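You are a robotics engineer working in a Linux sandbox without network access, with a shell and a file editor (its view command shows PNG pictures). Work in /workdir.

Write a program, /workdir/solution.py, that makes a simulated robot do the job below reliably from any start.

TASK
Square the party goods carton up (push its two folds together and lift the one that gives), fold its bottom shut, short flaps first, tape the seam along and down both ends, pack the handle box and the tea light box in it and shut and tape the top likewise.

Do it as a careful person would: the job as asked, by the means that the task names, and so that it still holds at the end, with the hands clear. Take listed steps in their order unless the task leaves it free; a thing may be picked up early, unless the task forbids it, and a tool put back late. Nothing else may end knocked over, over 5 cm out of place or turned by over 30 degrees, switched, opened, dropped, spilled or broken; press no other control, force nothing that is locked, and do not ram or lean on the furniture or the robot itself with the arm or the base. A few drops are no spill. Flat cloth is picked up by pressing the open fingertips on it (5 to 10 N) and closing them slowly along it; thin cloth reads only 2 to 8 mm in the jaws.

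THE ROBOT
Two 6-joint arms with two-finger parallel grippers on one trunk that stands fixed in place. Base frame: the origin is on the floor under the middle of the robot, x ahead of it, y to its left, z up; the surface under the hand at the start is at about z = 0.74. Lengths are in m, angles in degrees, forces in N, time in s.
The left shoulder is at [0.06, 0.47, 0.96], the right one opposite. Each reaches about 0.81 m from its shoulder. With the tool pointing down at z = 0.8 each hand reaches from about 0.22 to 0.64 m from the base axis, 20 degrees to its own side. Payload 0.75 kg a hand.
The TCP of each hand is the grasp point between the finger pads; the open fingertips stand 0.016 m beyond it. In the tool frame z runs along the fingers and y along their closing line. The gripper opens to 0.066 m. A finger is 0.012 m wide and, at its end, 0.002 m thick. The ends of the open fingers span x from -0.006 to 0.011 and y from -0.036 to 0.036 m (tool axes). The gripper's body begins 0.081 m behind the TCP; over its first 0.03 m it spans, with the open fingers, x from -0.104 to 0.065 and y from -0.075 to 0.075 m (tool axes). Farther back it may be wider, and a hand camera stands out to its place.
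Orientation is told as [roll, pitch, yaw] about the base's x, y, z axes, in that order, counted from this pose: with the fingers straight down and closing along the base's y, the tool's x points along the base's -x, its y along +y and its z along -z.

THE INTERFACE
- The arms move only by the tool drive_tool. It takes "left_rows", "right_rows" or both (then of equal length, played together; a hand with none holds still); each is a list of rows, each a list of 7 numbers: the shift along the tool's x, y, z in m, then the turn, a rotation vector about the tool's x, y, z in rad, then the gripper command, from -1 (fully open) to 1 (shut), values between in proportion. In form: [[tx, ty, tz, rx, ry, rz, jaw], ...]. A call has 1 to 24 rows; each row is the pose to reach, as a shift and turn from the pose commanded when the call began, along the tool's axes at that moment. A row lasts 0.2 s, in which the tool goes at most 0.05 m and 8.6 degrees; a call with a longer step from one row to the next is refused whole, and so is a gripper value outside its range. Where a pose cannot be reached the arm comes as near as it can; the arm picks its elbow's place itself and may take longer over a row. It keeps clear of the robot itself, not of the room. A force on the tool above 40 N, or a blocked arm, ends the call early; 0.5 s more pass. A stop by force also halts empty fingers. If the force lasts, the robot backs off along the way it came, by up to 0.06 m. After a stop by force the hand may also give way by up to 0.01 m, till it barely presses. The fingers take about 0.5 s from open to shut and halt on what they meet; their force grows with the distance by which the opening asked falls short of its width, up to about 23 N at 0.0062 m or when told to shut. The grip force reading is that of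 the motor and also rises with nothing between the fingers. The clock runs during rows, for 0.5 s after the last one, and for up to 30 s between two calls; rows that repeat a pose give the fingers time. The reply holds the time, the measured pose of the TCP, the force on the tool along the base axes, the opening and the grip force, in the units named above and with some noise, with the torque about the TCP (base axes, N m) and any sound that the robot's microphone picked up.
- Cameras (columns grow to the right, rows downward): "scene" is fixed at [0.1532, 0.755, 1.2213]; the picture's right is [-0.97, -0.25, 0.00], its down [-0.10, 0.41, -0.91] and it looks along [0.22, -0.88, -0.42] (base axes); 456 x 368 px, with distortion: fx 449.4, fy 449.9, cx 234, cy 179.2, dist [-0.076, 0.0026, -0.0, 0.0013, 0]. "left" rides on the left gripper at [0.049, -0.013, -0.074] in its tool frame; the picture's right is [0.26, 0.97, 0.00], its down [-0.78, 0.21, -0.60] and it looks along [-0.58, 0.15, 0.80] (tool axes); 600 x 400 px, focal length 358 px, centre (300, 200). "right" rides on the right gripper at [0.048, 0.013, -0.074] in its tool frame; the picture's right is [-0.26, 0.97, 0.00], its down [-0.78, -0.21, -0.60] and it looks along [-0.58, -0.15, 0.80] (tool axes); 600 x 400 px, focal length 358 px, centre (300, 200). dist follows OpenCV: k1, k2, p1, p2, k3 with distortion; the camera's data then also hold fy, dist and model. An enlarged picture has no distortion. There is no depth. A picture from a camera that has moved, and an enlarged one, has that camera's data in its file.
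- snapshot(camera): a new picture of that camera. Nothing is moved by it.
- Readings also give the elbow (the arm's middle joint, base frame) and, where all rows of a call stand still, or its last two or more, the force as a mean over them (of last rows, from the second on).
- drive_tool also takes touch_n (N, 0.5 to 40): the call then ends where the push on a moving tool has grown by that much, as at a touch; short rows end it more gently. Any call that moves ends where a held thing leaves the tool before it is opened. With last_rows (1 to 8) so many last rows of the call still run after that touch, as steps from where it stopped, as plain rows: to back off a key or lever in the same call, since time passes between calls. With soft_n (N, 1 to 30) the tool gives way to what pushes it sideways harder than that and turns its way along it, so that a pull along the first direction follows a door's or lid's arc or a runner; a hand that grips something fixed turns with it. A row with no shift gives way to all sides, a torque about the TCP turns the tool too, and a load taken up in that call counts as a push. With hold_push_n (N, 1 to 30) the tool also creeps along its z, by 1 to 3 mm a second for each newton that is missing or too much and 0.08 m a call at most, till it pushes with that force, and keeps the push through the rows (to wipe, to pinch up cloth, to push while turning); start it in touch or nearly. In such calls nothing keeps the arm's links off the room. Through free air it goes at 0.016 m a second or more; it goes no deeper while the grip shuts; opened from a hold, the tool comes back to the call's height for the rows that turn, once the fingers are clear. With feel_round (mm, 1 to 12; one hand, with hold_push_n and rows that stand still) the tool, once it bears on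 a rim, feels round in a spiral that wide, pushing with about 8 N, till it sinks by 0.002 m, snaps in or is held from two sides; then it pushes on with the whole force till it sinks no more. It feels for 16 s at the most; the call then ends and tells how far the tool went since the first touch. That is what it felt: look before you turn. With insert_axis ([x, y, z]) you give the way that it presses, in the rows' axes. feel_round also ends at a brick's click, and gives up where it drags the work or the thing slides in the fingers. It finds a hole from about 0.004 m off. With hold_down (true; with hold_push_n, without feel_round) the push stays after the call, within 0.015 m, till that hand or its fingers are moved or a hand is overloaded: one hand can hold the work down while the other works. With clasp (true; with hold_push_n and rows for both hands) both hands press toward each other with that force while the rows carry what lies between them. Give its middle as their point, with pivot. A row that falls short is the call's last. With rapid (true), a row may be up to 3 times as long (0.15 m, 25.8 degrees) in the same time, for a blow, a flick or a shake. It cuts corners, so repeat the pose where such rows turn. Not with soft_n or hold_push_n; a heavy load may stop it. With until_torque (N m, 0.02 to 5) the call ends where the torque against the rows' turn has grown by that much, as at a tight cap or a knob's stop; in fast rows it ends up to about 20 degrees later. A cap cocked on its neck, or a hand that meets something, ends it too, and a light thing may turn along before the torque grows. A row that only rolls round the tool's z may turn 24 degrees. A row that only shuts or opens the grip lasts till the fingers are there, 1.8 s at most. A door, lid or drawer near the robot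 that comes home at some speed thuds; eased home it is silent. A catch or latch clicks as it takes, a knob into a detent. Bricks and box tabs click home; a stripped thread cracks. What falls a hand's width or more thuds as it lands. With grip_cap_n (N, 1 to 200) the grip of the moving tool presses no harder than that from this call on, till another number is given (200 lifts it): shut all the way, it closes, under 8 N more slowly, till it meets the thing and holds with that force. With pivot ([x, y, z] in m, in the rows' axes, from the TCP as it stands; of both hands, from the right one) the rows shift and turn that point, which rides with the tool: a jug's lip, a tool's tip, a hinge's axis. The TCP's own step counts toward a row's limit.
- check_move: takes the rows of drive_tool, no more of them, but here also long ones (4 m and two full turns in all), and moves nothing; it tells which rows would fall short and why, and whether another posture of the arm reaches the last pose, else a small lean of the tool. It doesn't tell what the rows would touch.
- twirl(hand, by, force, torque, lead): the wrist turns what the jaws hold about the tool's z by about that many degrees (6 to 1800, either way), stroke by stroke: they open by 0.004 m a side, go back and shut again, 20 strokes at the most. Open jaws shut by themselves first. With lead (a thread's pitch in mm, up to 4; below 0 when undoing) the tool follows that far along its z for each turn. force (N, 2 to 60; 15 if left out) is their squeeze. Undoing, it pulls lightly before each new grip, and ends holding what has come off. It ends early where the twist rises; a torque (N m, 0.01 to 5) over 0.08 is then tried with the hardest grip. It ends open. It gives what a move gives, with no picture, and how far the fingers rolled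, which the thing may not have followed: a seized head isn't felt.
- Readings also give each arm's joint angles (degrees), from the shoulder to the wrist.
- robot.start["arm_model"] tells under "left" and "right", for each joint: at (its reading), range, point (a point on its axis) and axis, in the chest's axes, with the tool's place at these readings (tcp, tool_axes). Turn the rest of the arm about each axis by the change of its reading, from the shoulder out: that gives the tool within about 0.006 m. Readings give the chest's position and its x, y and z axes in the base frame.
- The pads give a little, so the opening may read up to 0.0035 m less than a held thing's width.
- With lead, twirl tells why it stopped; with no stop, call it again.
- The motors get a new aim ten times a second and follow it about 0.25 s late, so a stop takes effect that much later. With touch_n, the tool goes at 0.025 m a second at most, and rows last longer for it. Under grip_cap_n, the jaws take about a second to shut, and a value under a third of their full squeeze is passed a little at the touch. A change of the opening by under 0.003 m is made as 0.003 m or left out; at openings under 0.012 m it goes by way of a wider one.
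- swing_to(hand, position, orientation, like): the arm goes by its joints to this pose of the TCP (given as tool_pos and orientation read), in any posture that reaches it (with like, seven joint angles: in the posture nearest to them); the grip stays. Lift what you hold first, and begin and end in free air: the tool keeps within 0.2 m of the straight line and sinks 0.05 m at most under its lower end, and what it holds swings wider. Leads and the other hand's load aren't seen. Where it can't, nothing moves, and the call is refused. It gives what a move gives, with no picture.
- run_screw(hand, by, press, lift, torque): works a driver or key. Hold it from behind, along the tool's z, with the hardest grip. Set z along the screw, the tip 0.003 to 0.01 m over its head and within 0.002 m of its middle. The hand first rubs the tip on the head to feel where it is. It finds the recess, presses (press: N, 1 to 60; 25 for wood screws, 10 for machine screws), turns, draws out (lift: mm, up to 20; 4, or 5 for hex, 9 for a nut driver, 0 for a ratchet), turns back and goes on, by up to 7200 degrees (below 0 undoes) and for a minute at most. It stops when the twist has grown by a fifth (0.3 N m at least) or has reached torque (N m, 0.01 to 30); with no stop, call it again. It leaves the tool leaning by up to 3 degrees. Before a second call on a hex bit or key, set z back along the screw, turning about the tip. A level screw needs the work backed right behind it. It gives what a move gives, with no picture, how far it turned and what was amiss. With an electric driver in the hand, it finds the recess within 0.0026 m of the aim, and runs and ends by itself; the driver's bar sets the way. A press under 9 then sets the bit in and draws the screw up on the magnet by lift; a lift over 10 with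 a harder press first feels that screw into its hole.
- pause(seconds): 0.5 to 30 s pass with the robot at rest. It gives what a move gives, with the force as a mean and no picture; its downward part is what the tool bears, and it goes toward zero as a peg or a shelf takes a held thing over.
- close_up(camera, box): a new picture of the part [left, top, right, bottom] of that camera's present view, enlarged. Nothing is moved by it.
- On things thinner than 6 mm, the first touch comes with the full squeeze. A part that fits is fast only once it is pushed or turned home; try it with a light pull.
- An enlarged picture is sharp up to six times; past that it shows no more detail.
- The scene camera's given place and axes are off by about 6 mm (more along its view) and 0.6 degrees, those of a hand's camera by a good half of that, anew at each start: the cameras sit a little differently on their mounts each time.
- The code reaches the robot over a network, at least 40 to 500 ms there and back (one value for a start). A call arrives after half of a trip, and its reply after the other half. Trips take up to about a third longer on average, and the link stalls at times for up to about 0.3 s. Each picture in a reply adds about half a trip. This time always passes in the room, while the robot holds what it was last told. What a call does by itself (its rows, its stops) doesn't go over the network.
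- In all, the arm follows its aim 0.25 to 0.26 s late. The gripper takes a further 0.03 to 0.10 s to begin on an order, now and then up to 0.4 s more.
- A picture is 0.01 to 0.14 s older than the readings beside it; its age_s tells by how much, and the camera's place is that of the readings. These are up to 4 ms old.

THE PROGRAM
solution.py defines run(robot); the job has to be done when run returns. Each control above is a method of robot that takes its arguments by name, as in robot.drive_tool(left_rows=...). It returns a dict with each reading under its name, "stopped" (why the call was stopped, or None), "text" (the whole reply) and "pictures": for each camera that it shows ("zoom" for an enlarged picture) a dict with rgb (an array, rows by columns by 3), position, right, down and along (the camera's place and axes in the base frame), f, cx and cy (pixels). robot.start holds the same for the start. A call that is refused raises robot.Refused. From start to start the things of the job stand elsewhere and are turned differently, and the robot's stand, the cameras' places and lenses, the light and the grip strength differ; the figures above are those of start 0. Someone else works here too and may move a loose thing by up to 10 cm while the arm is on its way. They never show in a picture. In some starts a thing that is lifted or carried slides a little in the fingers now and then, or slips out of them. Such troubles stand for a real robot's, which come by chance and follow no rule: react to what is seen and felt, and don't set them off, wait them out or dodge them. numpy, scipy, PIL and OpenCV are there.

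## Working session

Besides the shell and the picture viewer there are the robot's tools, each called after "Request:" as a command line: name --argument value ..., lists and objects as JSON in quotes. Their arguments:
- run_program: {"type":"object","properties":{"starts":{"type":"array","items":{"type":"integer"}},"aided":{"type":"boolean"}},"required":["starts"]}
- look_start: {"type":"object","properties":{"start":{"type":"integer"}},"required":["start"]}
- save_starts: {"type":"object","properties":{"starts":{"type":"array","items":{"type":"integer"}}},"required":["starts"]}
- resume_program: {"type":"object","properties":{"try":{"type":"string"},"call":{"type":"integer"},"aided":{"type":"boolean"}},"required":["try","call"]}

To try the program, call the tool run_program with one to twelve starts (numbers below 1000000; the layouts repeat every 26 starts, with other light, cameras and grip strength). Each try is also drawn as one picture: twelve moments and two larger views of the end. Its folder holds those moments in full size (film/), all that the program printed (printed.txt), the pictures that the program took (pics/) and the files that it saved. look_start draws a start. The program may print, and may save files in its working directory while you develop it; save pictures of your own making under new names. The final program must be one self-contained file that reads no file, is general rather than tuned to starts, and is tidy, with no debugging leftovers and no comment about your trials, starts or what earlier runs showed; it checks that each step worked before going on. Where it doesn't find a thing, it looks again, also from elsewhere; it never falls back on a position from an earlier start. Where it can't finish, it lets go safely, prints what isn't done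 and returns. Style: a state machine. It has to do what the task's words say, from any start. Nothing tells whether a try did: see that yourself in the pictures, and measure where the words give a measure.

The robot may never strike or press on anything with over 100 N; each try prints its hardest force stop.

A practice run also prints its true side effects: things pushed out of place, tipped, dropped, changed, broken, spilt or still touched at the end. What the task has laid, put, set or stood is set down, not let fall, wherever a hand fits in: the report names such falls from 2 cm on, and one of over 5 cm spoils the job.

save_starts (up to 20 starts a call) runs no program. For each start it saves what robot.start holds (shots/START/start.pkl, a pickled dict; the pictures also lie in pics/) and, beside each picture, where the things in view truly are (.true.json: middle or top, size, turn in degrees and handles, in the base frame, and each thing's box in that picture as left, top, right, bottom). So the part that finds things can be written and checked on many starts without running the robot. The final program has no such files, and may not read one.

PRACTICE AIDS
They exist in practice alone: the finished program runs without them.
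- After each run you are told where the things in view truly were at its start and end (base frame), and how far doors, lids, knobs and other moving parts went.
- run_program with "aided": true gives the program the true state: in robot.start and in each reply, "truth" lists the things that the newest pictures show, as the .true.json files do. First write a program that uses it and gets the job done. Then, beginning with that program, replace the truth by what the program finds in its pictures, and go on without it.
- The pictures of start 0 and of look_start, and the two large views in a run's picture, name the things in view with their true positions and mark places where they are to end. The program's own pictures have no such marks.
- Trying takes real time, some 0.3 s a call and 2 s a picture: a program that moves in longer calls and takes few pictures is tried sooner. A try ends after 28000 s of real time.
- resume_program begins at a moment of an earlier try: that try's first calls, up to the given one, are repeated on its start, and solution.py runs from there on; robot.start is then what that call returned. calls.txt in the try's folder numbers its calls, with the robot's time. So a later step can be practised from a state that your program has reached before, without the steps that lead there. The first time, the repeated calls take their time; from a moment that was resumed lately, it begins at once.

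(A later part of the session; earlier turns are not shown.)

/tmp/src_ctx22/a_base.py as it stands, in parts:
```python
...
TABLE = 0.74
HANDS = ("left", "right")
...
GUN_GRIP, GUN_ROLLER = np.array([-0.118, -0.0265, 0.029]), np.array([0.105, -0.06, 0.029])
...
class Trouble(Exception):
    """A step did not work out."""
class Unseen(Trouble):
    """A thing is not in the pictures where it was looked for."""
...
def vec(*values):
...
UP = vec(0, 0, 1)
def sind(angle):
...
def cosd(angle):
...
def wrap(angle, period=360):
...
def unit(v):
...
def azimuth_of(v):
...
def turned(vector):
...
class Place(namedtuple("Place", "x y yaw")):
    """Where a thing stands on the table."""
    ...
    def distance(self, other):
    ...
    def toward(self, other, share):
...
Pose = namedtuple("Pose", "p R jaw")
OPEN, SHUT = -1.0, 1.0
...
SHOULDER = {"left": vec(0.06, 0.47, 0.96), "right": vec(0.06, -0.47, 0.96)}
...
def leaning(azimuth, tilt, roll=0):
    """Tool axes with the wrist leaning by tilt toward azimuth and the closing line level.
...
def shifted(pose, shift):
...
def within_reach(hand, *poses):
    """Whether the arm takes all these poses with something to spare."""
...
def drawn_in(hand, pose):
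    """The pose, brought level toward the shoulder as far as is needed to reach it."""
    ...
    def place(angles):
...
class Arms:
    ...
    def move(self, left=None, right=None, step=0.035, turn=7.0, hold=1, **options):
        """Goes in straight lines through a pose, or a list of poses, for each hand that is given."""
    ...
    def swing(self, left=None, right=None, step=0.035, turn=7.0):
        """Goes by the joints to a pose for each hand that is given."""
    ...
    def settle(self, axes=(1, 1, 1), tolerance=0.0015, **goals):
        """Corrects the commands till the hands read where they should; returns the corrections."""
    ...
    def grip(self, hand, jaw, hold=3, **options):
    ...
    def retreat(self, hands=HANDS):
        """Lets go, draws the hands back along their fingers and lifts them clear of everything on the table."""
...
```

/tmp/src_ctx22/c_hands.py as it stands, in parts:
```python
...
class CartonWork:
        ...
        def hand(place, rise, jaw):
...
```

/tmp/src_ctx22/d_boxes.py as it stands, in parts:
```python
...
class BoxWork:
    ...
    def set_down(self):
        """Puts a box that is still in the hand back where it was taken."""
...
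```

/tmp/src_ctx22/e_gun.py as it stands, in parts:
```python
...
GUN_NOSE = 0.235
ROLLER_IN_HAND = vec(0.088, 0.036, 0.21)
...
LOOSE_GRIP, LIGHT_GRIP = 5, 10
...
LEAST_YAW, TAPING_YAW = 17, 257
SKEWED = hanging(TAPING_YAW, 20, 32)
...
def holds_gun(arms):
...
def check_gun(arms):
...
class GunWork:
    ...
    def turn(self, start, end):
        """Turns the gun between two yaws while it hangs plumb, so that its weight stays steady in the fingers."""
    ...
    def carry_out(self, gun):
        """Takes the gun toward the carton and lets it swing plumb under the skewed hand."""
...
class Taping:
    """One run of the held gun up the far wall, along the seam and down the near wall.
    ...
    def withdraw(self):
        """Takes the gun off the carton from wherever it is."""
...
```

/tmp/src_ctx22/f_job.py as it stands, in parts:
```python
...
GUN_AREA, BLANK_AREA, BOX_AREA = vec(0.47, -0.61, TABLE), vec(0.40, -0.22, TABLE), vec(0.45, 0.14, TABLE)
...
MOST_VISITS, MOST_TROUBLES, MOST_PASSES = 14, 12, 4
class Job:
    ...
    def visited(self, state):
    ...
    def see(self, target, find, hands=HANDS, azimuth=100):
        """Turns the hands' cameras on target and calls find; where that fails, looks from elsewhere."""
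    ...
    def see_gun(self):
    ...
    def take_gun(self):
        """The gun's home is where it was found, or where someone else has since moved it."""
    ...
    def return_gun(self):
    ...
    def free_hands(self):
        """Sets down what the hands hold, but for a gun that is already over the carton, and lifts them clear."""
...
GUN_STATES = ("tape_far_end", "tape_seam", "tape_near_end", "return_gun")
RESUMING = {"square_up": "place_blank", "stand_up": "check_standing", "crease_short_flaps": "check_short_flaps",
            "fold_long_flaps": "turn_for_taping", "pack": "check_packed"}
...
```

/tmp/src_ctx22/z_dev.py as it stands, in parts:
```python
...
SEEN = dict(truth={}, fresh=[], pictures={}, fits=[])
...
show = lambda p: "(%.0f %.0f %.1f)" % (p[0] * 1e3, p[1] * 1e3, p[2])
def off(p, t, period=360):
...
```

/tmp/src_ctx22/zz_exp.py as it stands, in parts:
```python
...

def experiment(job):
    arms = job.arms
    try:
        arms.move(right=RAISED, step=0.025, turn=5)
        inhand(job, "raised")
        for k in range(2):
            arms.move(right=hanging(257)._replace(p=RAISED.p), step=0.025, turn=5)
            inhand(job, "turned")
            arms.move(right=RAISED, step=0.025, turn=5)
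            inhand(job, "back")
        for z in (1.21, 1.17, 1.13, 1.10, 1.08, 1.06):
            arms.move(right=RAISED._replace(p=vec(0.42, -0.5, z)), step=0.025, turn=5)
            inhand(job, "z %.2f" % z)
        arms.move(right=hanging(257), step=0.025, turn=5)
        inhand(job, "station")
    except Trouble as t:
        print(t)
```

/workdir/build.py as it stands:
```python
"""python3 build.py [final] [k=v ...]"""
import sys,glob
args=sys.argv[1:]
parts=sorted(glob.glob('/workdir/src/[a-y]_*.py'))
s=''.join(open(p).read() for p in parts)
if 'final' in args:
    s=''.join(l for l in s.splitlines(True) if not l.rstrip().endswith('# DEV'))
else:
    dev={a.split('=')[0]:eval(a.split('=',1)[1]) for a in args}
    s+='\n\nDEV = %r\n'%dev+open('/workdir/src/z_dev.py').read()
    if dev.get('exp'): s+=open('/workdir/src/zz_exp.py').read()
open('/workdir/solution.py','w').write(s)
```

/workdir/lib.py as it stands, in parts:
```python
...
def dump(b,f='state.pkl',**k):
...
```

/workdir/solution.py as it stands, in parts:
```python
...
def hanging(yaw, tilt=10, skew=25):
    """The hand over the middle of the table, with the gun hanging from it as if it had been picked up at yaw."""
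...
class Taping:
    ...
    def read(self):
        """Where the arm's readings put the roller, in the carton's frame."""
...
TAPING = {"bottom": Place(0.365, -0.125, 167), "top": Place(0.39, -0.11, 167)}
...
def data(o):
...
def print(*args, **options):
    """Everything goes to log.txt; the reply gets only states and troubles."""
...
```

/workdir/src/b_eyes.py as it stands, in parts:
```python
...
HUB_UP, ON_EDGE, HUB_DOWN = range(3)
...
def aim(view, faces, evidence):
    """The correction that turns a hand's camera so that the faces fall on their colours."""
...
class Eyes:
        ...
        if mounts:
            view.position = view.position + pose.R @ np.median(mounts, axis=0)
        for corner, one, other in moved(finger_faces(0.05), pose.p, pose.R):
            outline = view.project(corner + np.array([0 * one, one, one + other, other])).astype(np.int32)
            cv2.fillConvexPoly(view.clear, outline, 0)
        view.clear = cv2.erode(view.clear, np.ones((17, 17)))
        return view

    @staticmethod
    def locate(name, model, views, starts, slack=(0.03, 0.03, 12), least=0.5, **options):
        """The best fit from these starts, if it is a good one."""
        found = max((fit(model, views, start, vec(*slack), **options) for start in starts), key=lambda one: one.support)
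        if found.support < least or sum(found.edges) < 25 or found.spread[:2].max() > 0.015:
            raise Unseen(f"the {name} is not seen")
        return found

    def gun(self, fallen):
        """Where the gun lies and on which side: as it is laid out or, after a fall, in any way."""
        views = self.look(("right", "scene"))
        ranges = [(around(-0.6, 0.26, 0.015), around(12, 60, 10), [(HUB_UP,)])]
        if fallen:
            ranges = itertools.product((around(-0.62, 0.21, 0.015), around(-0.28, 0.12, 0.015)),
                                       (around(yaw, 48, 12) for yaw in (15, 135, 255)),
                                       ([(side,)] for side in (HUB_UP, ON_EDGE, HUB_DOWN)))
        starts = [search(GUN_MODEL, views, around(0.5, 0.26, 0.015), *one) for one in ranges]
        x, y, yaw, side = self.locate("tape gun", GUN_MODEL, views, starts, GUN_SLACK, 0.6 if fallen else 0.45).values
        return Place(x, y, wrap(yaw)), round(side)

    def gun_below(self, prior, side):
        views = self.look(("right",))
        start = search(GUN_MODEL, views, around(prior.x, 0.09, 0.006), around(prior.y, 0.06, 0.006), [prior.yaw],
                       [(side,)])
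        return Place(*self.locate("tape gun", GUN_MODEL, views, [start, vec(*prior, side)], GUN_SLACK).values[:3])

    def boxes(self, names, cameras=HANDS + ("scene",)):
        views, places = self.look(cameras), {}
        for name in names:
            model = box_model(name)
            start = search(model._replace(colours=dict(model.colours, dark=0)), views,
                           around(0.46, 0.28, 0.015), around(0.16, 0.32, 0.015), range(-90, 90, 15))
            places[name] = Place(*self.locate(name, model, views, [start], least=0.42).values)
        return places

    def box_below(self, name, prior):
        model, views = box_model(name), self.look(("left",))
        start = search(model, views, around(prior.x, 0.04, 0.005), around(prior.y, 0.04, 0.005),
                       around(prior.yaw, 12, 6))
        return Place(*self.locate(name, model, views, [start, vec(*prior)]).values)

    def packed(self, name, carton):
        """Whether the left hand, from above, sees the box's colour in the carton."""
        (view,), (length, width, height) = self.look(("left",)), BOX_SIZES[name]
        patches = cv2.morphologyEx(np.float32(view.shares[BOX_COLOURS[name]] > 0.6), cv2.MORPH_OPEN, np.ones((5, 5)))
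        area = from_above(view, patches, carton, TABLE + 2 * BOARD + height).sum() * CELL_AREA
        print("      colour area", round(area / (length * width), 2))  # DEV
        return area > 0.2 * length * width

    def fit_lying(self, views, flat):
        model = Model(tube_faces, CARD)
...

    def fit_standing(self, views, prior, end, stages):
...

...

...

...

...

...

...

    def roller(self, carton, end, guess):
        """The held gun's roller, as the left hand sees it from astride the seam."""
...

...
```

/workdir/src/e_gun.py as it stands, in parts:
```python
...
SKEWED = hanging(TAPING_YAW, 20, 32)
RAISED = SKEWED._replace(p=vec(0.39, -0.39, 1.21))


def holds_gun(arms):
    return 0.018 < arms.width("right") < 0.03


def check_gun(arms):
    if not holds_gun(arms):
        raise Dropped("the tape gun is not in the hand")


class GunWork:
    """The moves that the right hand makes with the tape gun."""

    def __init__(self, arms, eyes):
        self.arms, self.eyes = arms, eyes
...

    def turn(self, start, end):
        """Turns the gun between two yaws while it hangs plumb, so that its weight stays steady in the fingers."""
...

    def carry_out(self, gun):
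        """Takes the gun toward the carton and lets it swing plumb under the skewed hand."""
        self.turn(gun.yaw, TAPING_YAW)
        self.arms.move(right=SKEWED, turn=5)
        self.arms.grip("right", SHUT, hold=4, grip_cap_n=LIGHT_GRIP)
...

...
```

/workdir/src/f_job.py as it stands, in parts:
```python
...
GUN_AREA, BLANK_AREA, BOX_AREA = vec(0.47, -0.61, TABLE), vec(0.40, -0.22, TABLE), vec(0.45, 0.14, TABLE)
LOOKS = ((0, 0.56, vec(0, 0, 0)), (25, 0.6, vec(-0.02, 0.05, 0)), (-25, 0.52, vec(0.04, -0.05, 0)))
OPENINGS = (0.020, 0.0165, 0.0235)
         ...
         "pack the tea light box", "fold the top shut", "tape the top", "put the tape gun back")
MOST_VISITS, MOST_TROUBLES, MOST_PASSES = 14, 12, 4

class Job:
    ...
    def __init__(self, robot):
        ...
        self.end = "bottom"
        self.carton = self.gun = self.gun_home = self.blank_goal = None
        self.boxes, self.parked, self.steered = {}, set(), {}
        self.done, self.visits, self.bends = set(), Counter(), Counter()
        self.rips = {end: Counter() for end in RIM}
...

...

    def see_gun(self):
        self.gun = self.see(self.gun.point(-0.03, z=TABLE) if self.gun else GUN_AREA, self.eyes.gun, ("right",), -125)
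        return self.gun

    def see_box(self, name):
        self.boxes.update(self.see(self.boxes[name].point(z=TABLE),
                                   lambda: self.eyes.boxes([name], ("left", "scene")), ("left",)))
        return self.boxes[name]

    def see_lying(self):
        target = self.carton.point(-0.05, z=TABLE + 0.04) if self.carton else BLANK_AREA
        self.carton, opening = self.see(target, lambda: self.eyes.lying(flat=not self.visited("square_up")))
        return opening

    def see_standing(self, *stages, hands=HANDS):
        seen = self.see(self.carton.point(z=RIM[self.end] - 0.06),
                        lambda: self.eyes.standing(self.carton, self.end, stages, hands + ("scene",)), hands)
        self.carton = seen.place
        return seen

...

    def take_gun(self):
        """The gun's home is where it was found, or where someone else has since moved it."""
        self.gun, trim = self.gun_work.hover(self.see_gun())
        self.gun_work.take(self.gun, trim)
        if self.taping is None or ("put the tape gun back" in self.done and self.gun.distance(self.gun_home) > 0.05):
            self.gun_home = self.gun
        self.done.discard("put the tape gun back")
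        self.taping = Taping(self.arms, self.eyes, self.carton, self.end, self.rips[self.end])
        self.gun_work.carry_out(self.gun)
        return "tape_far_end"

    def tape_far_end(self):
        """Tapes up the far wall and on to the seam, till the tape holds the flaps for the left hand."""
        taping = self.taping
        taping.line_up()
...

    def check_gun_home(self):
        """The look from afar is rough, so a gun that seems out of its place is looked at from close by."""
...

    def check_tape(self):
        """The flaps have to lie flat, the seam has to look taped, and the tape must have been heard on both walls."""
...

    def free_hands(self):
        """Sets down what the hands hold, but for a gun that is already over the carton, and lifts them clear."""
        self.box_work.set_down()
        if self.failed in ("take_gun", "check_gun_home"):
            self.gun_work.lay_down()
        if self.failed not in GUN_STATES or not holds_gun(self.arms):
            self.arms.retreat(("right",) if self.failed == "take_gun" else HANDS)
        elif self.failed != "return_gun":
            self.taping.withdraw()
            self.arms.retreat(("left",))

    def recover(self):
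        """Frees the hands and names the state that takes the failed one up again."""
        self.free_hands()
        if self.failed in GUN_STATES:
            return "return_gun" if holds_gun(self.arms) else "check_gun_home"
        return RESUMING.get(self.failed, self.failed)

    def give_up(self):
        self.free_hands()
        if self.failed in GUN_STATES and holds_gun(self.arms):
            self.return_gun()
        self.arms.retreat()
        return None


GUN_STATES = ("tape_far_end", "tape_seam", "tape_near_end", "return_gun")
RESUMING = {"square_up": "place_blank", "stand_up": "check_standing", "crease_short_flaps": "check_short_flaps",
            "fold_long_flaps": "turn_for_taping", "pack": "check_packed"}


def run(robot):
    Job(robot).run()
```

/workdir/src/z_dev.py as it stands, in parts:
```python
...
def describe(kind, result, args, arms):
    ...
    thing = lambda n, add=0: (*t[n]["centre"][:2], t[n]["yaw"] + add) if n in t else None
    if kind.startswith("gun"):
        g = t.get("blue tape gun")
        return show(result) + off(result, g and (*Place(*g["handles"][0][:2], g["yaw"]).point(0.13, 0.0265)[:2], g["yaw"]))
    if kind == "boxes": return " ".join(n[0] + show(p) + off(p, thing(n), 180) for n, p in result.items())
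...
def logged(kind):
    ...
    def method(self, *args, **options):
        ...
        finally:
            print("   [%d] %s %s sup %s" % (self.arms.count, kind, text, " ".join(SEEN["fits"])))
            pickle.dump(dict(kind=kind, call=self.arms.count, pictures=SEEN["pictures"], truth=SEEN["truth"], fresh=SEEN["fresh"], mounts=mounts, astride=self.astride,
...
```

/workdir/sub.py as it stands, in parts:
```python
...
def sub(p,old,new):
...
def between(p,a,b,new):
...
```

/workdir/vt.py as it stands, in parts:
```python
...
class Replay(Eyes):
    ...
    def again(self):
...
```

```bash
cd /workdir && python3 - <<'E'
from sub import *
sub('e','''RAISED = SKEWED._replace(p=vec(0.39, -0.39, 1.21))
''','''RAISED = SKEWED._replace(p=vec(0.39, -0.39, 1.21))
OPEN_TABLE = vec(0.42, -0.52, 0)


def leaning_in(point, axes, rise, jaw):
    """A hand at point, drawn back by rise; far out it leans toward the open table, for its reach and the walls."""
    inward = (OPEN_TABLE - point) * (1, 1, 0)
    tilt = np.interp(np.linalg.norm(inward), (0.15, 0.33), (0, 28))
    axes = turned(math.radians(tilt) * np.cross(UP, unit(inward))) @ axes
    return Pose(point + 0.018 * abs(axes[2, 1]) * UP - rise * axes[:, 2], axes, jaw)


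def in_the_open(home, yaw):
    """A place for the gun where it can turn all the way round."""
    return Place(OPEN_TABLE[0], float(np.clip(home.y, -0.55, -0.47)), yaw)
''')
between('e','    @staticmethod\n    def on_arc','    def turn(self, start','''    @staticmethod
    def on_arc(gun, angle, rise=0.0, jaw=SHUT, roll=180):
        """The hand at the handle of the gun, tipped up by angle about its nose and turned if the wrist needs it."""
        handle = gun.point(*GUN_GRIP)
        yaw = max(gun.yaw, azimuth_of(handle - SHOULDER["right"]) + 9)
        along = GUN_NOSE * (1 - cosd(angle)) - GUN_GRIP[2] * sind(angle)
        z = GUN_NOSE * sind(angle) + GUN_GRIP[2] * cosd(angle)
        return Pose(Place(*handle[:2], yaw).point(along, 0, TABLE + z + rise), leaning(yaw + 180, angle / 3, roll), jaw)

    def upright(self, gun, rise, jaw=OPEN):
        return self.on_arc(gun, 0, rise, jaw)

    @staticmethod
    def sliding_grasp(gun):
        """The way for the hand to take a lying gun's handle close to the roll, wherever it is."""
        for roll in (0, 180):
            def grasp(place, rise, jaw=OPEN, roll=roll):
                point = place.point(-0.1, GUN_GRIP[1], TABLE + GUN_GRIP[2])
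                return leaning_in(point, leaning(place.yaw + 180, 0, roll), rise, jaw)

            if within_reach("right", *(grasp(gun._replace(yaw=gun.yaw + doubt), rise)
                                       for doubt in (-8, 8) for rise in (0, 0.16))):
                return grasp
        raise Trouble("the tape gun is out of reach")

    def hover(self, gun, side, grasp):
        """Looks at the lying gun from just over its handle; returns where it lies and the correction of the aim."""
        arms = self.arms
        arms.swing(right=grasp(gun, 0.16))
        for _ in range(4):
            arms.move(right=grasp(gun, 0.09))
            trim = arms.settle(right=grasp(gun, 0.09))["right"]
            before, gun = gun, self.eyes.gun_below(gun, side)
            if before.distance(gun) < 0.015:
                break
        return gun, trim

    def grip_handle(self, gun, trim, grasp):
        arms = self.arms
        arms.move(right=[shifted(grasp(gun, rise), trim) for rise in (0.05, 0.002)], step=0.015)
        arms.grip("right", SHUT, hold=6, grip_cap_n=LOOSE_GRIP)
        check_gun(arms)

    def take(self, gun, trim):
        """Lifts the handle, so that the gun swings down in the loose grip, and then the whole gun."""
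        arms = self.arms
        self.grip_handle(gun, trim, self.upright)
        self.lying = gun
        arms.move(right=[shifted(self.on_arc(gun, angle, 0.006), trim) for angle in range(5, 51, 5)],
                  step=0.015, hold=0)
        arms.grip("right", SHUT, grip_cap_n=200)
        arms.move(right=shifted(self.on_arc(gun, 60, 0.07), vec(-0.03, 0, 0)), step=0.02, turn=4)
        check_gun(arms)

    def put_back(self, gun, roller=ROLLER_IN_HAND, steep=58, roll=180):
        """Sets the gun's nose on the table and lowers the handle; roller tells how far it hangs out of the hand."""
        arms = self.arms
        slide = np.clip(math.hypot(roller[0], roller[2]) - (GUN_ROLLER - GUN_GRIP)[0], -0.03, 0.03)
        gun = Place(*gun.point(-slide)[:2], gun.yaw)
        arms.move(right=shifted(self.on_arc(gun, steep, 0.07, roll=roll), vec(-0.03, 0, 0)), step=0.025, turn=5)
        check_gun(arms)
        arms.move(right=self.on_arc(gun, steep, roll=roll), step=0.015, hold=0)
        arms.move(right=[self.on_arc(gun, angle, 0.002 if angle else -0.002, roll=roll)
                         for angle in np.linspace(steep, 0, 10)[1:]], step=0.015, hold=2, grip_cap_n=LIGHT_GRIP)
        self.let_go()

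    def let_go(self):
        self.arms.grip("right", OPEN, grip_cap_n=200)
        self.lying, hand = None, self.arms.command["right"]
        self.arms.move(right=drawn_in("right", shifted(hand, -0.14 * hand.R[:, 2])), step=0.025)

    def lay_down(self):
        """Lays a gun that the hand has just lifted where it was taken."""
        lying, self.lying = self.lying, None
        if lying and holds_gun(self.arms):
            self.put_back(lying)

    def slide(self, gun, trim, grasp, goal):
        """Slides the lying gun toward goal by its handle, as far as the wrist allows; it turns in the open."""
        goal = goal._replace(yaw=gun.yaw + wrap(goal.yaw - gun.yaw))
        stops = [gun, *[in_the_open(goal, end.yaw) for end in (gun, goal) if abs(goal.yaw - gun.yaw) > 30], goal]
        path = [shifted(grasp(gun, 0.002, SHUT), trim)]
        for (start, end), share in itertools.product(zip(stops, stops[1:]), np.linspace(0, 1, 13)[1:]):
            pose = shifted(grasp(start.toward(end, share), 0.002, SHUT), trim / 2)
            if len(path) > 1 and not within_reach("right", path[-1], pose):
                break
            path.append(pose)
        self.grip_handle(gun, trim, grasp)
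        self.arms.grip("right", SHUT, grip_cap_n=200)
        self.arms.move(right=path, step=0.012, turn=4)
        self.let_go()

    def tip_over(self, gun):
        """Pushes a gun that stands on its edge at the top of its roll, so that it comes to lie with the hub up."""
        for roll in (90, -90):
            path = [leaning_in(gun.point(0.01, across, TABLE + 0.1), leaning(gun.yaw, 0, roll), rise, OPEN)
                    for across, rise in ((0.085, 0.14), (0.085, 0), (-0.035, 0), (0.02, 0.14))]
            if within_reach("right", *path):
                self.arms.swing(right=path[0])
                self.arms.move(right=path[1:], step=0.012)
                return
        raise Trouble("the tape gun is out of reach")

    def turn_over(self, gun, trim):
        """Lifts a gun that lies with its hub down and lays it down the other way."""
        self.take(gun, trim)
        self.put_back(gun._replace(yaw=gun.yaw % 360 - 180), steep=74, roll=0)

''')
sub('e','''        self.turn(gun.yaw, TAPING_YAW)
''','''        self.turn(gun.yaw, TAPING_YAW)
''')
between('f','    def see_gun(self):','    def see_box','''    def see_gun(self):
        """Looks where the gun should be. A fallen one is looked for all about, and then looked at squarely."""
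        def look(target, azimuth):
            self.gun, self.gun_side = self.see(target, lambda: self.eyes.gun(self.gun_fell), ("right",), azimuth)

        target = self.gun.point(-0.03, z=TABLE) if self.gun else GUN_AREA
        for target, azimuth in [(target, -125), *FALLING_AREAS * self.gun_fell]:
            with contextlib.suppress(Unseen):
                look(target, azimuth)
                break
        else:
            self.gun_fell = True
            raise Unseen("the tape gun is not seen")
        if self.gun_fell and np.linalg.norm(self.gun.point(z=TABLE) - target) > 0.1:
            with contextlib.suppress(Unseen):
                look(self.gun.point(-0.03, z=TABLE), -125 if self.gun.y < -0.38 else 100)
        return self.gun

''')
sub('f','LOOKS = (','FALLING_AREAS = ((vec(0.5, -0.3, TABLE), 100), (vec(0.6, -0.62, TABLE), -125), (vec(0.33, -0.55, TABLE), -125))\nLOOKS = (')
sub('f','''        self.carton = self.gun = self.gun_home = self.blank_goal = None
''','''        self.carton = self.gun = self.gun_home = self.blank_goal = None
        self.gun_side, self.gun_fell, self.after_gun = HUB_UP, False, "take_gun"
''')
between('f','    def take_gun(self):','    def tape_far_end','''    def take_gun(self):
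        """The gun's home is where it was found, or where someone else has since moved it."""
        work, self.after_gun = self.gun_work, "take_gun"
        self.gun, trim = work.hover(self.see_gun(), HUB_UP, work.upright)
        if not self.gun_fell and (self.taping is None or self.gun.distance(self.gun_home) > 0.05):
            self.gun_home = self.gun
        self.done.discard("put the tape gun back")
        self.taping = Taping(self.arms, self.eyes, self.carton, self.end, self.rips[self.end])
        work.take(self.gun, trim)
        work.carry_out(self.gun)
        work.lying, self.after_gun = None, "check_tape"
        return "tape_far_end"

''')
between('f','    def check_gun_home(self):','    def check_tape','''    def gun_at(self, place):
        return self.gun.distance(place) < 0.03 and abs(wrap(self.gun.yaw - place.yaw)) < 15

    def check_gun_home(self):
        if self.visited("fetch_gun") >= MOST_FETCHES:
            return self.after_gun
        self.see_gun()
        if self.gun_side != HUB_UP or not self.gun_at(self.gun_home):
            return "fetch_gun"
        return "gun_is_home"

    def fetch_gun(self):
        """Makes one move toward getting the gun home. The look from afar is rough, so it looks from close by first."""
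        work, side = self.gun_work, self.gun_side
        if side == ON_EDGE:
            work.tip_over(self.gun)
            return "check_gun_home"
        goal = self.gun_home if side == HUB_UP else in_the_open(self.gun_home, self.gun_home.yaw + 180)
        if side == HUB_DOWN and self.gun.distance(goal) < 0.06 and abs(wrap(self.gun.yaw - goal.yaw)) < 40:
            work.turn_over(*work.hover(self.gun._replace(yaw=self.gun.yaw % 360), side, work.upright))
            return "check_gun_home"
        grasp = work.sliding_grasp(self.gun)
        self.gun, trim = work.hover(self.gun, side, grasp)
        if side == HUB_UP and self.gun_at(goal):
            self.arms.retreat(("right",))
            return "gun_is_home"
        work.slide(self.gun, trim, grasp, goal)
        self.gun = goal
        return "check_gun_home"

    def gun_is_home(self):
        self.done.add("put the tape gun back")
        self.gun_fell = False
        return self.after_gun

''')
between('f','    def free_hands(self):','GUN_STATES = (','''    def free_hands(self):
        """Sets down what the hands hold, but for a gun that is already over the carton, and lifts them clear.

        The left hand stays on the flaps while the right one is still to take the gun.
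        """
        self.box_work.set_down()
        self.gun_work.lay_down()
        if self.failed not in GUN_STATES or not holds_gun(self.arms):
            waiting = self.failed in FETCHING_STATES and self.after_gun == "take_gun"
            self.arms.retreat(("right",) if waiting else HANDS)
        elif self.failed != "return_gun":
            self.taping.withdraw()
            self.arms.retreat(("left",))

    def recover(self):
        """Frees the hands and names the state that takes the failed one up again."""
        self.free_hands()
        if self.failed in GUN_STATES and holds_gun(self.arms):
            return "return_gun"
        if self.failed in GUN_STATES + FETCHING_STATES:
            self.gun_fell = True
            return "check_gun_home"
        return RESUMING.get(self.failed, self.failed)

    def give_up(self):
        with contextlib.suppress(Trouble):
            self.free_hands()
        if self.failed in GUN_STATES and holds_gun(self.arms):
            self.return_gun()
        self.arms.retreat()
        return None


''')
sub('f','RESUMING = {','FETCHING_STATES = ("take_gun", "check_gun_home", "fetch_gun")\nRESUMING = {')
sub('f','MOST_VISITS, MOST_TROUBLES, MOST_PASSES = 14, 12, 4','MOST_VISITS, MOST_TROUBLES, MOST_PASSES, MOST_FETCHES = 18, 12, 4, 10')
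sub('z','''    if kind.startswith("gun"):
''','''    if kind.startswith("gun"):
        side, result = ("", result) if kind == "gun_below" else ("side %d " % result[1], result[0])
''')
sub('z','''        return show(result) + off(result, g and (*Place(*g["handles"][0][:2], g["yaw"]).point(0.13, 0.0265)[:2], g["yaw"]))''','''        return side + show(result) + off(result, g and (*Place(*g["handles"][0][:2], g["yaw"]).point(0.13, 0.0265)[:2], g["yaw"])) + (" tilt %s" % g.get("tilt") if g else "")''')
sub('z','''" ".join(SEEN["fits"])))''','''" ".join(SEEN["fits"] if len(SEEN["fits"]) < 9 else sorted(SEEN["fits"])[-3:])))''')
E
grep -n "def set_down" -A22 src/d_boxes.py
```

```text
127:    def set_down(self):
128-        """Puts a box that is still in the hand back where it was taken."""
129-        if self.name:
130-            self.arms.grip("left", SHUT, hold=5)
131-        if self.holds():
132-            place, grasp = self.taken_from
133-            hand = self.arms.pose("left", SHUT)
134-            if hand.p[1] < place.y - 0.05:
135-                hand = drawn_in("left", shifted(hand, max(0, BRIM + 0.06 - hand.p[2]) * UP))
136-                self.arms.move(left=[hand, shifted(hand, vec(0, place.y - hand.p[1], 0))], step=0.02)
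137-            self.put(place, grasp)
138-        self.name = None
139-
140-    def pack(self, carton, lean):
141-        """Lowers the held box into the carton and sets it down with the hand at lean, which takes it to one side.
142-
143-        The gripper's body is nearly as wide as the carton, so its ends pass the flaps' edges one after the other.
144-        """
145-        arms, width = self.arms, BOX_SIZES[self.name][1]
146-        floor = self.height + 2 * BOARD + width / 2 * abs(sind(lean))
147-
148-        def at(z, lean=PACKING_LEAN, across=0.0, jaw=SHUT):
149-            for more in range(10):
```

```bash
cd /workdir && python3 - <<'E'
from sub import *
sub('f','''        self.gun, trim = work.hover(self.see_gun(), HUB_UP, work.upright)
''','''        self.see_gun()
        if self.gun_side != HUB_UP:
            raise Trouble("the tape gun does not lie with its hub up")
        self.gun, trim = work.hover(self.gun, HUB_UP, work.upright)
''')
open('src/zz_exp.py','w').write('''

def experiment(job):
    arms, work = job.arms, job.gun_work
    job.step()
    job.carton = TAPING["bottom"]
    rnd = np.random.default_rng(int(job.gun.x * 1e4))
    for trial in range(3):
        job.state = "take_gun"
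        job.step()
        if job.state == "tape_far_end":
            mode = rnd.integers(4)
            try:
                if mode == 0:
                    arms.move(right=hanging(257)._replace(p=vec(0.41, -0.47, 1.12)), step=0.025, turn=5, hold=0)
                    arms.move(right=[hanging(257), hanging(200)], step=0.025, turn=5, grip_cap_n=1)
                elif mode == 1:
                    arms.move(right=[hanging(257), hanging(200)], step=0.025, turn=5, grip_cap_n=1)
                else:
                    yaw = rnd.uniform(60, 250)
                    work.turn(257, yaw)
                    arms.move(right=hanging(yaw - 40), step=0.025, turn=5, grip_cap_n=1)
                arms.grip("right", OPEN)
            except Trouble as t:
                pass
            arms.grip("right", OPEN, grip_cap_n=200)
            print("dropped", mode)
            job.failed, job.state = "return_gun", "recover"
        job.after_gun = "check_tape"
        job.visits.clear()
        for n in range(16):
            if job.state in ("check_tape", None, "give_up") or job.visited("recover") > 2: break
            print("== [%d] %s t=%.0f" % (arms.count, job.state, arms.readings["time_s"]))
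            pickle.dump(dict(state=job.state, **{k: data(o) for k, o in dict(job=job, arms=job.arms, eyes=job.eyes, gun=job.gun_work, box=job.box_work).items()}), open("at_%03d_%s.pkl" % (job.arms.count, job.state), "wb"))
            job.step()
        print("trial", trial, job.state, "fetches", job.visited("fetch_gun"), "home", show(job.gun_home), "now", show(job.gun))
        if job.state != "check_tape": break
''')
E
python3 build.py exp=1 && python3 -c "import ast;ast.parse(open('/workdir/solution.py').read())"
```

```text
(no output)
```

Request:
run_program --starts '[0,3,5,17]' --aided true

```text
start 0: the program ran to its end; ended at 721 s after 201 calls; force stops 0; side effects: none; picture: runs/148_start0/film.png
truly, at the start (base frame, m): party goods carton middle [0.271, -0.126, 0.742], turned -64.0 degrees; handle box middle [0.27, 0.193, 0.759], turned -99.0 degrees; party goods carton inside top [0.222, -0.15, 0.828], turned -64.0 degrees; tea light box middle [0.443, 0.113, 0.758], turned -46.0 degrees; party goods carton left wall middle [0.255, -0.094, 0.749], turned to 2.0 degrees (shut 90.0, open 0.0); party goods carton back wall middle [0.345, -0.279, 0.752], turned to 178.0 degrees (shut 90.0, open 0.0); party goods carton front top flap middle [0.364, -0.08, 0.742], turned to 0.0 degrees (shut 90.0, open 0.0); party goods carton left top flap middle [0.345, -0.051, 0.749], turned to 0.0 degrees (shut 90.0, open 0.0); party goods carton back top flap middle [0.438, -0.233, 0.752], turned to 0.0 degrees (shut 90.0, open 0.0); party goods carton left bottom flap middle [0.165, -0.138, 0.749], turned to 0.0 degrees (shut 90.0, open 0.0); party goods carton back bottom flap middle [0.252, -0.324, 0.752], turned to 0.0 degrees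 (shut 90.0, open 0.0)
truly, at the end (base frame, m): party goods carton middle [0.271, -0.126, 0.742], turned -64.0 degrees; handle box middle [0.27, 0.193, 0.759], turned -99.0 degrees; party goods carton inside top [0.222, -0.15, 0.828], turned -64.0 degrees; tea light box middle [0.443, 0.113, 0.758], turned -46.0 degrees; party goods carton back wall middle [0.345, -0.279, 0.752], turned to 178.0 degrees (shut 90.0, open 0.0); party goods carton back bottom flap middle [0.252, -0.324, 0.752], turned to 0.0 degrees (shut 90.0, open 0.0)
truly, parts that move: party goods carton left wall turns from 90 (shut) to 0 (open) degrees: 2 at the start, 2 to 2 on the way, 2 at the end; party goods carton back wall turns from 90 (shut) to 0 (open) degrees: 178 at the start, 178 to 178 on the way, 178 at the end; party goods carton front top flap turns from 90 (shut) to 0 (open) degrees: 0 at the start, 0 to 0 on the way, 0 at the end; party goods carton left top flap turns from 90 (shut) to 0 (open) degrees: 0 at the start, 0 to 0 on the way, 0 at the end; party goods carton back top flap turns from 90 (shut) to 0 (open) degrees: 0 at the start, 0 to 0 on the way, 0 at the end; party goods carton left bottom flap turns from 90 (shut) to 0 (open) degrees: 0 at the start, 0 to 0 on the way, 0 at the end; party goods carton back bottom flap turns from 90 (shut) to 0 (open) degrees: 0 at the start, 0 to 0 on the way, 0 at the end; party goods carton right bottom flap turns from 90 (shut) to 0 (open) degrees: -0 at the start, -0 to -0 on the way, -0 at the end
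dropped 0
check_gun_home: the tape gun is not seen
check_gun_home: the tape gun is not seen
trial 0 check_gun_home fetches 5 home (414 -619 9.5) now (550 -616 118.9)

start 3: the program ran to its end; ended at 657 s after 260 calls; force stops 0; side effects: none; picture: runs/148_start3/film.png
truly, at the start (base frame, m): party goods carton middle [0.53, -0.24, 0.742], turned -103.0 degrees; handle box middle [0.357, 0.129, 0.759], turned 51.0 degrees; party goods carton inside top [0.477, -0.227, 0.828], turned -103.0 degrees; tea light box middle [0.533, 0.037, 0.758], turned -1.0 degrees; party goods carton front bottom flap middle [0.429, -0.216, 0.742], turned to 0.0 degrees (shut 90.0, open 0.0); party goods carton left bottom flap middle [0.441, -0.183, 0.749], turned to 0.0 degrees (shut 90.0, open 0.0); party goods carton back bottom flap middle [0.39, -0.381, 0.752], turned to 0.0 degrees (shut 90.0, open 0.0); party goods carton right bottom flap middle [0.385, -0.416, 0.745], turned to -0.0 degrees (shut 90.0, open 0.0); party goods carton left wall middle [0.538, -0.206, 0.749], turned to 2.0 degrees (shut 90.0, open 0.0); party goods carton back wall middle [0.491, -0.405, 0.752], turned to 178.0 degrees (shut 90.0, open 0.0); party goods carton left top flap middle [0.635, -0.229, 0.749], turned to 0.0 degrees (shut 90.0, open 0.0); party goods carton front top flap middle [0.631, -0.264, 0.742], turned to 0.0 degrees (shut 90.0, open 0.0); party goods carton back top flap middle [0.592, -0.429, 0.752], turned to 0.0 degrees (shut 90.0, open 0.0)
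truly, at the end (base frame, m): handle box middle [0.357, 0.129, 0.759], turned 51.0 degrees; party goods carton inside top [0.459, -0.1, 0.828], turned -106.0 degrees; tea light box middle [0.533, 0.038, 0.758], turned -3.0 degrees; party goods carton back wall middle [0.466, -0.278, 0.752], turned to 178.0 degrees (shut 90.0, open 0.0); party goods carton right bottom flap middle [0.36, -0.285, 0.745], turned to 0.3 degrees (shut 90.0, open 0.0); party goods carton back bottom flap middle [0.366, -0.251, 0.752], turned to 0.1 degrees (shut 90.0, open 0.0); party goods carton back top flap middle [0.566, -0.306, 0.751], turned to 0.4 degrees (shut 90.0, open 0.0); party goods carton front bottom flap middle [0.412, -0.087, 0.742], turned to -0.0 degrees (shut 90.0, open 0.0); blue tape gun middle [0.56, -0.67, 0.769], turned 34.0 degrees; party goods carton front top flap middle [0.612, -0.143, 0.742], turned to 0.3 degrees (shut 90.0, open 0.0)
truly, parts that move: party goods carton front bottom flap turns from 90 (shut) to 0 (open) degrees: 0 at the start, 0 to 0.1 on the way, -0 at the end; party goods carton left bottom flap turns from 90 (shut) to 0 (open) degrees: 0 at the start, 0 to 0.3 on the way, 0.3 at the end; party goods carton back bottom flap turns from 90 (shut) to 0 (open) degrees: 0 at the start, 0 to 0.1 on the way, 0.1 at the end; party goods carton right bottom flap turns from 90 (shut) to 0 (open) degrees: -0 at the start, -0 to 0.4 on the way, 0.3 at the end; party goods carton left wall turns from 90 (shut) to 0 (open) degrees: 2 at the start, 2 to 2 on the way, 2 at the end; party goods carton back wall turns from 90 (shut) to 0 (open) degrees: 178 at the start, 178 to 178 on the way, 178 at the end; party goods carton left top flap turns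 from 90 (shut) to 0 (open) degrees: 0 at the start, -0.3 to 0 on the way, 0 at the end; party goods carton front top flap turns from 90 (shut) to 0 (open) degrees: 0 at the start, 0 to 0.6 on the way, 0.3 at the end
dropped 1
fetch_gun: the tape gun is not seen
trial 0 check_tape fetches 3 home (578 -642 31.6) now (584 -629 35.8)
dropped 0
fetch_gun: the tape gun is not in the hand
trial 1 check_tape fetches 5 home (578 -642 31.6) now (574 -635 32.6)
dropped 1
trial 2 check_tape fetches 2 home (578 -642 31.6) now (580 -631 35.1)

start 5: the program ran to its end; ended at 611 s after 227 calls; force stops 0; side effects: none; picture: runs/148_start5/film.png
truly, at the start (base frame, m): party goods carton middle [0.448, -0.249, 0.742], turned -111.0 degrees; handle box middle [0.389, 0.091, 0.759], turned -104.0 degrees; tea light box middle [0.527, 0.058, 0.758], turned -24.0 degrees; party goods carton back wall middle [0.385, -0.407, 0.752], turned to 178.0 degrees (shut 90.0, open 0.0); party goods carton back top flap middle [0.482, -0.445, 0.752], turned to 0.0 degrees (shut 90.0, open 0.0); party goods carton left bottom flap middle [0.367, -0.18, 0.749], turned to 0.0 degrees (shut 90.0, open 0.0); party goods carton back bottom flap middle [0.289, -0.369, 0.752], turned to 0.0 degrees (shut 90.0, open 0.0); party goods carton front bottom flap middle [0.351, -0.211, 0.742], turned to 0.0 degrees (shut 90.0, open 0.0); party goods carton front top flap middle [0.544, -0.287, 0.742], turned to 0.0 degrees (shut 90.0, open 0.0); party goods carton left wall middle [0.46, -0.216, 0.749], turned to 2.0 degrees (shut 90.0, open 0.0); party goods carton left top flap middle [0.553, -0.253, 0.749], turned to 0.0 degrees (shut 90.0, open 0.0); blue tape gun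 middle [0.398, -0.693, 0.769], turned 7.0 degrees; carton leaflet middle [0.752, -0.271, 0.873], turned -92.0 degrees
truly, at the end (base frame, m): party goods carton middle [0.477, -0.194, 0.746], turned -110.0 degrees; handle box middle [0.389, 0.091, 0.759], turned -104.0 degrees; party goods carton inside top [0.424, -0.178, 0.833], turned -110.0 degrees; tea light box middle [0.527, 0.058, 0.758], turned -24.0 degrees; party goods carton back bottom flap middle [0.322, -0.319, 0.75], turned to 0.3 degrees (shut 90.0, open 0.0)
truly, parts that move: party goods carton back wall turns from 90 (shut) to 0 (open) degrees: 178 at the start, 178 to 178 on the way, 178 at the end; party goods carton back top flap turns from 90 (shut) to 0 (open) degrees: 0 at the start, 0 to 0.4 on the way, 0.4 at the end; party goods carton left bottom flap turns from 90 (shut) to 0 (open) degrees: 0 at the start, 0 to 0.4 on the way, 0.4 at the end; party goods carton back bottom flap turns from 90 (shut) to 0 (open) degrees: 0 at the start, 0 to 0.5 on the way, 0.3 at the end; party goods carton front bottom flap turns from 90 (shut) to 0 (open) degrees: 0 at the start, 0 to 0 on the way, -0 at the end; party goods carton front top flap turns from 90 (shut) to 0 (open) degrees: 0 at the start, 0 to 0.6 on the way, 0.6 at the end; party goods carton left wall turns from 90 (shut) to 0 (open) degrees: 2 at the start, 2 to 2 on the way, 2 at the end; party goods carton left top flap turns from 90 (shut) to 0 (open) degrees: 0 at the start, -0.3 to 0.2 on the way, -0.2 at the end
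dropped 3
trial 0 check_tape fetches 3 home (431 -671 9.9) now (439 -659 10.4)
dropped 2
trial 1 check_tape fetches 1 home (431 -671 9.9) now (439 -663 11.0)
dropped 1
fetch_gun: the tape gun is not seen
fetch_gun: the tape gun is not seen
trial 2 check_gun_home fetches 3 home (431 -671 9.9) now (536 -426 141.1)

start 17: the program ran to its end; ended at 503 s after 172 calls; force stops 0; side effects: none; picture: runs/148_start17/film.png
truly, at the start (base frame, m): party goods carton middle [0.404, -0.048, 0.742], turned -80.0 degrees; handle box middle [0.32, 0.164, 0.759], turned 39.0 degrees; party goods carton inside top [0.35, -0.057, 0.828], turned -80.0 degrees; tea light box middle [0.522, 0.239, 0.758], turned -4.0 degrees; party goods carton back bottom flap middle [0.33, -0.233, 0.752], turned to 0.0 degrees (shut 90.0, open 0.0); party goods carton front bottom flap middle [0.302, -0.065, 0.742], turned to 0.0 degrees (shut 90.0, open 0.0); party goods carton left bottom flap middle [0.3, -0.03, 0.749], turned to 0.0 degrees (shut 90.0, open 0.0); party goods carton back wall middle [0.433, -0.216, 0.752], turned to 178.0 degrees (shut 90.0, open 0.0); party goods carton left wall middle [0.398, -0.014, 0.749], turned to 2.0 degrees (shut 90.0, open 0.0); party goods carton back top flap middle [0.535, -0.198, 0.752], turned to 0.0 degrees (shut 90.0, open 0.0); party goods carton front top flap middle [0.507, -0.031, 0.742], turned to 0.0 degrees (shut 90.0, open 0.0); party goods carton left top flap middle [0.497, 0.003, 0.749], turned to 0.0 degrees (shut 90.0, open 0.0); blue tape gun middle [0.404, -0.501, 0.769], turned 10.0 degrees
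truly, at the end (base frame, m): party goods carton middle [0.404, -0.048, 0.742], turned -80.0 degrees; handle box middle [0.32, 0.164, 0.759], turned 39.0 degrees; party goods carton inside top [0.35, -0.057, 0.828], turned -80.0 degrees; tea light box middle [0.522, 0.239, 0.758], turned -4.0 degrees; party goods carton back bottom flap middle [0.33, -0.233, 0.752], turned to 0.0 degrees (shut 90.0, open 0.0); party goods carton back wall middle [0.433, -0.216, 0.752], turned to 178.0 degrees (shut 90.0, open 0.0); party goods carton front bottom flap middle [0.302, -0.065, 0.742], turned to 0.0 degrees (shut 90.0, open 0.0); party goods carton left bottom flap middle [0.3, -0.03, 0.749], turned to 0.0 degrees (shut 90.0, open 0.0); party goods carton left wall middle [0.398, -0.014, 0.749], turned to 2.0 degrees (shut 90.0, open 0.0); party goods carton back top flap middle [0.535, -0.198, 0.752], turned to 0.0 degrees (shut 90.0, open 0.0); party goods carton front top flap middle [0.507, -0.031, 0.742], turned to 0.0 degrees (shut 90.0, open 0.0); party goods carton left top flap middle [0.497, 0.003, 0.749], turned to 0.0 degrees (shut 90.0, open 0.0)
truly, parts that move: party goods carton back bottom flap turns from 90 (shut) to 0 (open) degrees: 0 at the start, 0 to 0 on the way, 0 at the end; party goods carton front bottom flap turns from 90 (shut) to 0 (open) degrees: 0 at the start, 0 to 0 on the way, 0 at the end; party goods carton left bottom flap turns from 90 (shut) to 0 (open) degrees: 0 at the start, 0 to 0 on the way, 0 at the end; party goods carton back wall turns from 90 (shut) to 0 (open) degrees: 178 at the start, 178 to 178 on the way, 178 at the end; party goods carton left wall turns from 90 (shut) to 0 (open) degrees: 2 at the start, 2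 to 2 on the way, 2 at the end; party goods carton back top flap turns from 90 (shut) to 0 (open) degrees: 0 at the start, 0 to 0 on the way, 0 at the end; party goods carton front top flap turns from 90 (shut) to 0 (open) degrees: 0 at the start, 0 to 0 on the way, 0 at the end; party goods carton left top flap turns from 90 (shut) to 0 (open) degrees: 0 at the start, 0 to 0 on the way, 0 at the end
dropped 0
trial 0 check_tape fetches 2 home (443 -483 7.0) now (436 -476 12.1)
dropped 1
trial 1 check_tape fetches 2 home (443 -483 7.0) now (442 -475 12.2)
dropped 1
trial 2 check_tape fetches 3 home (443 -483 7.0) now (450 -480 9.4)
```

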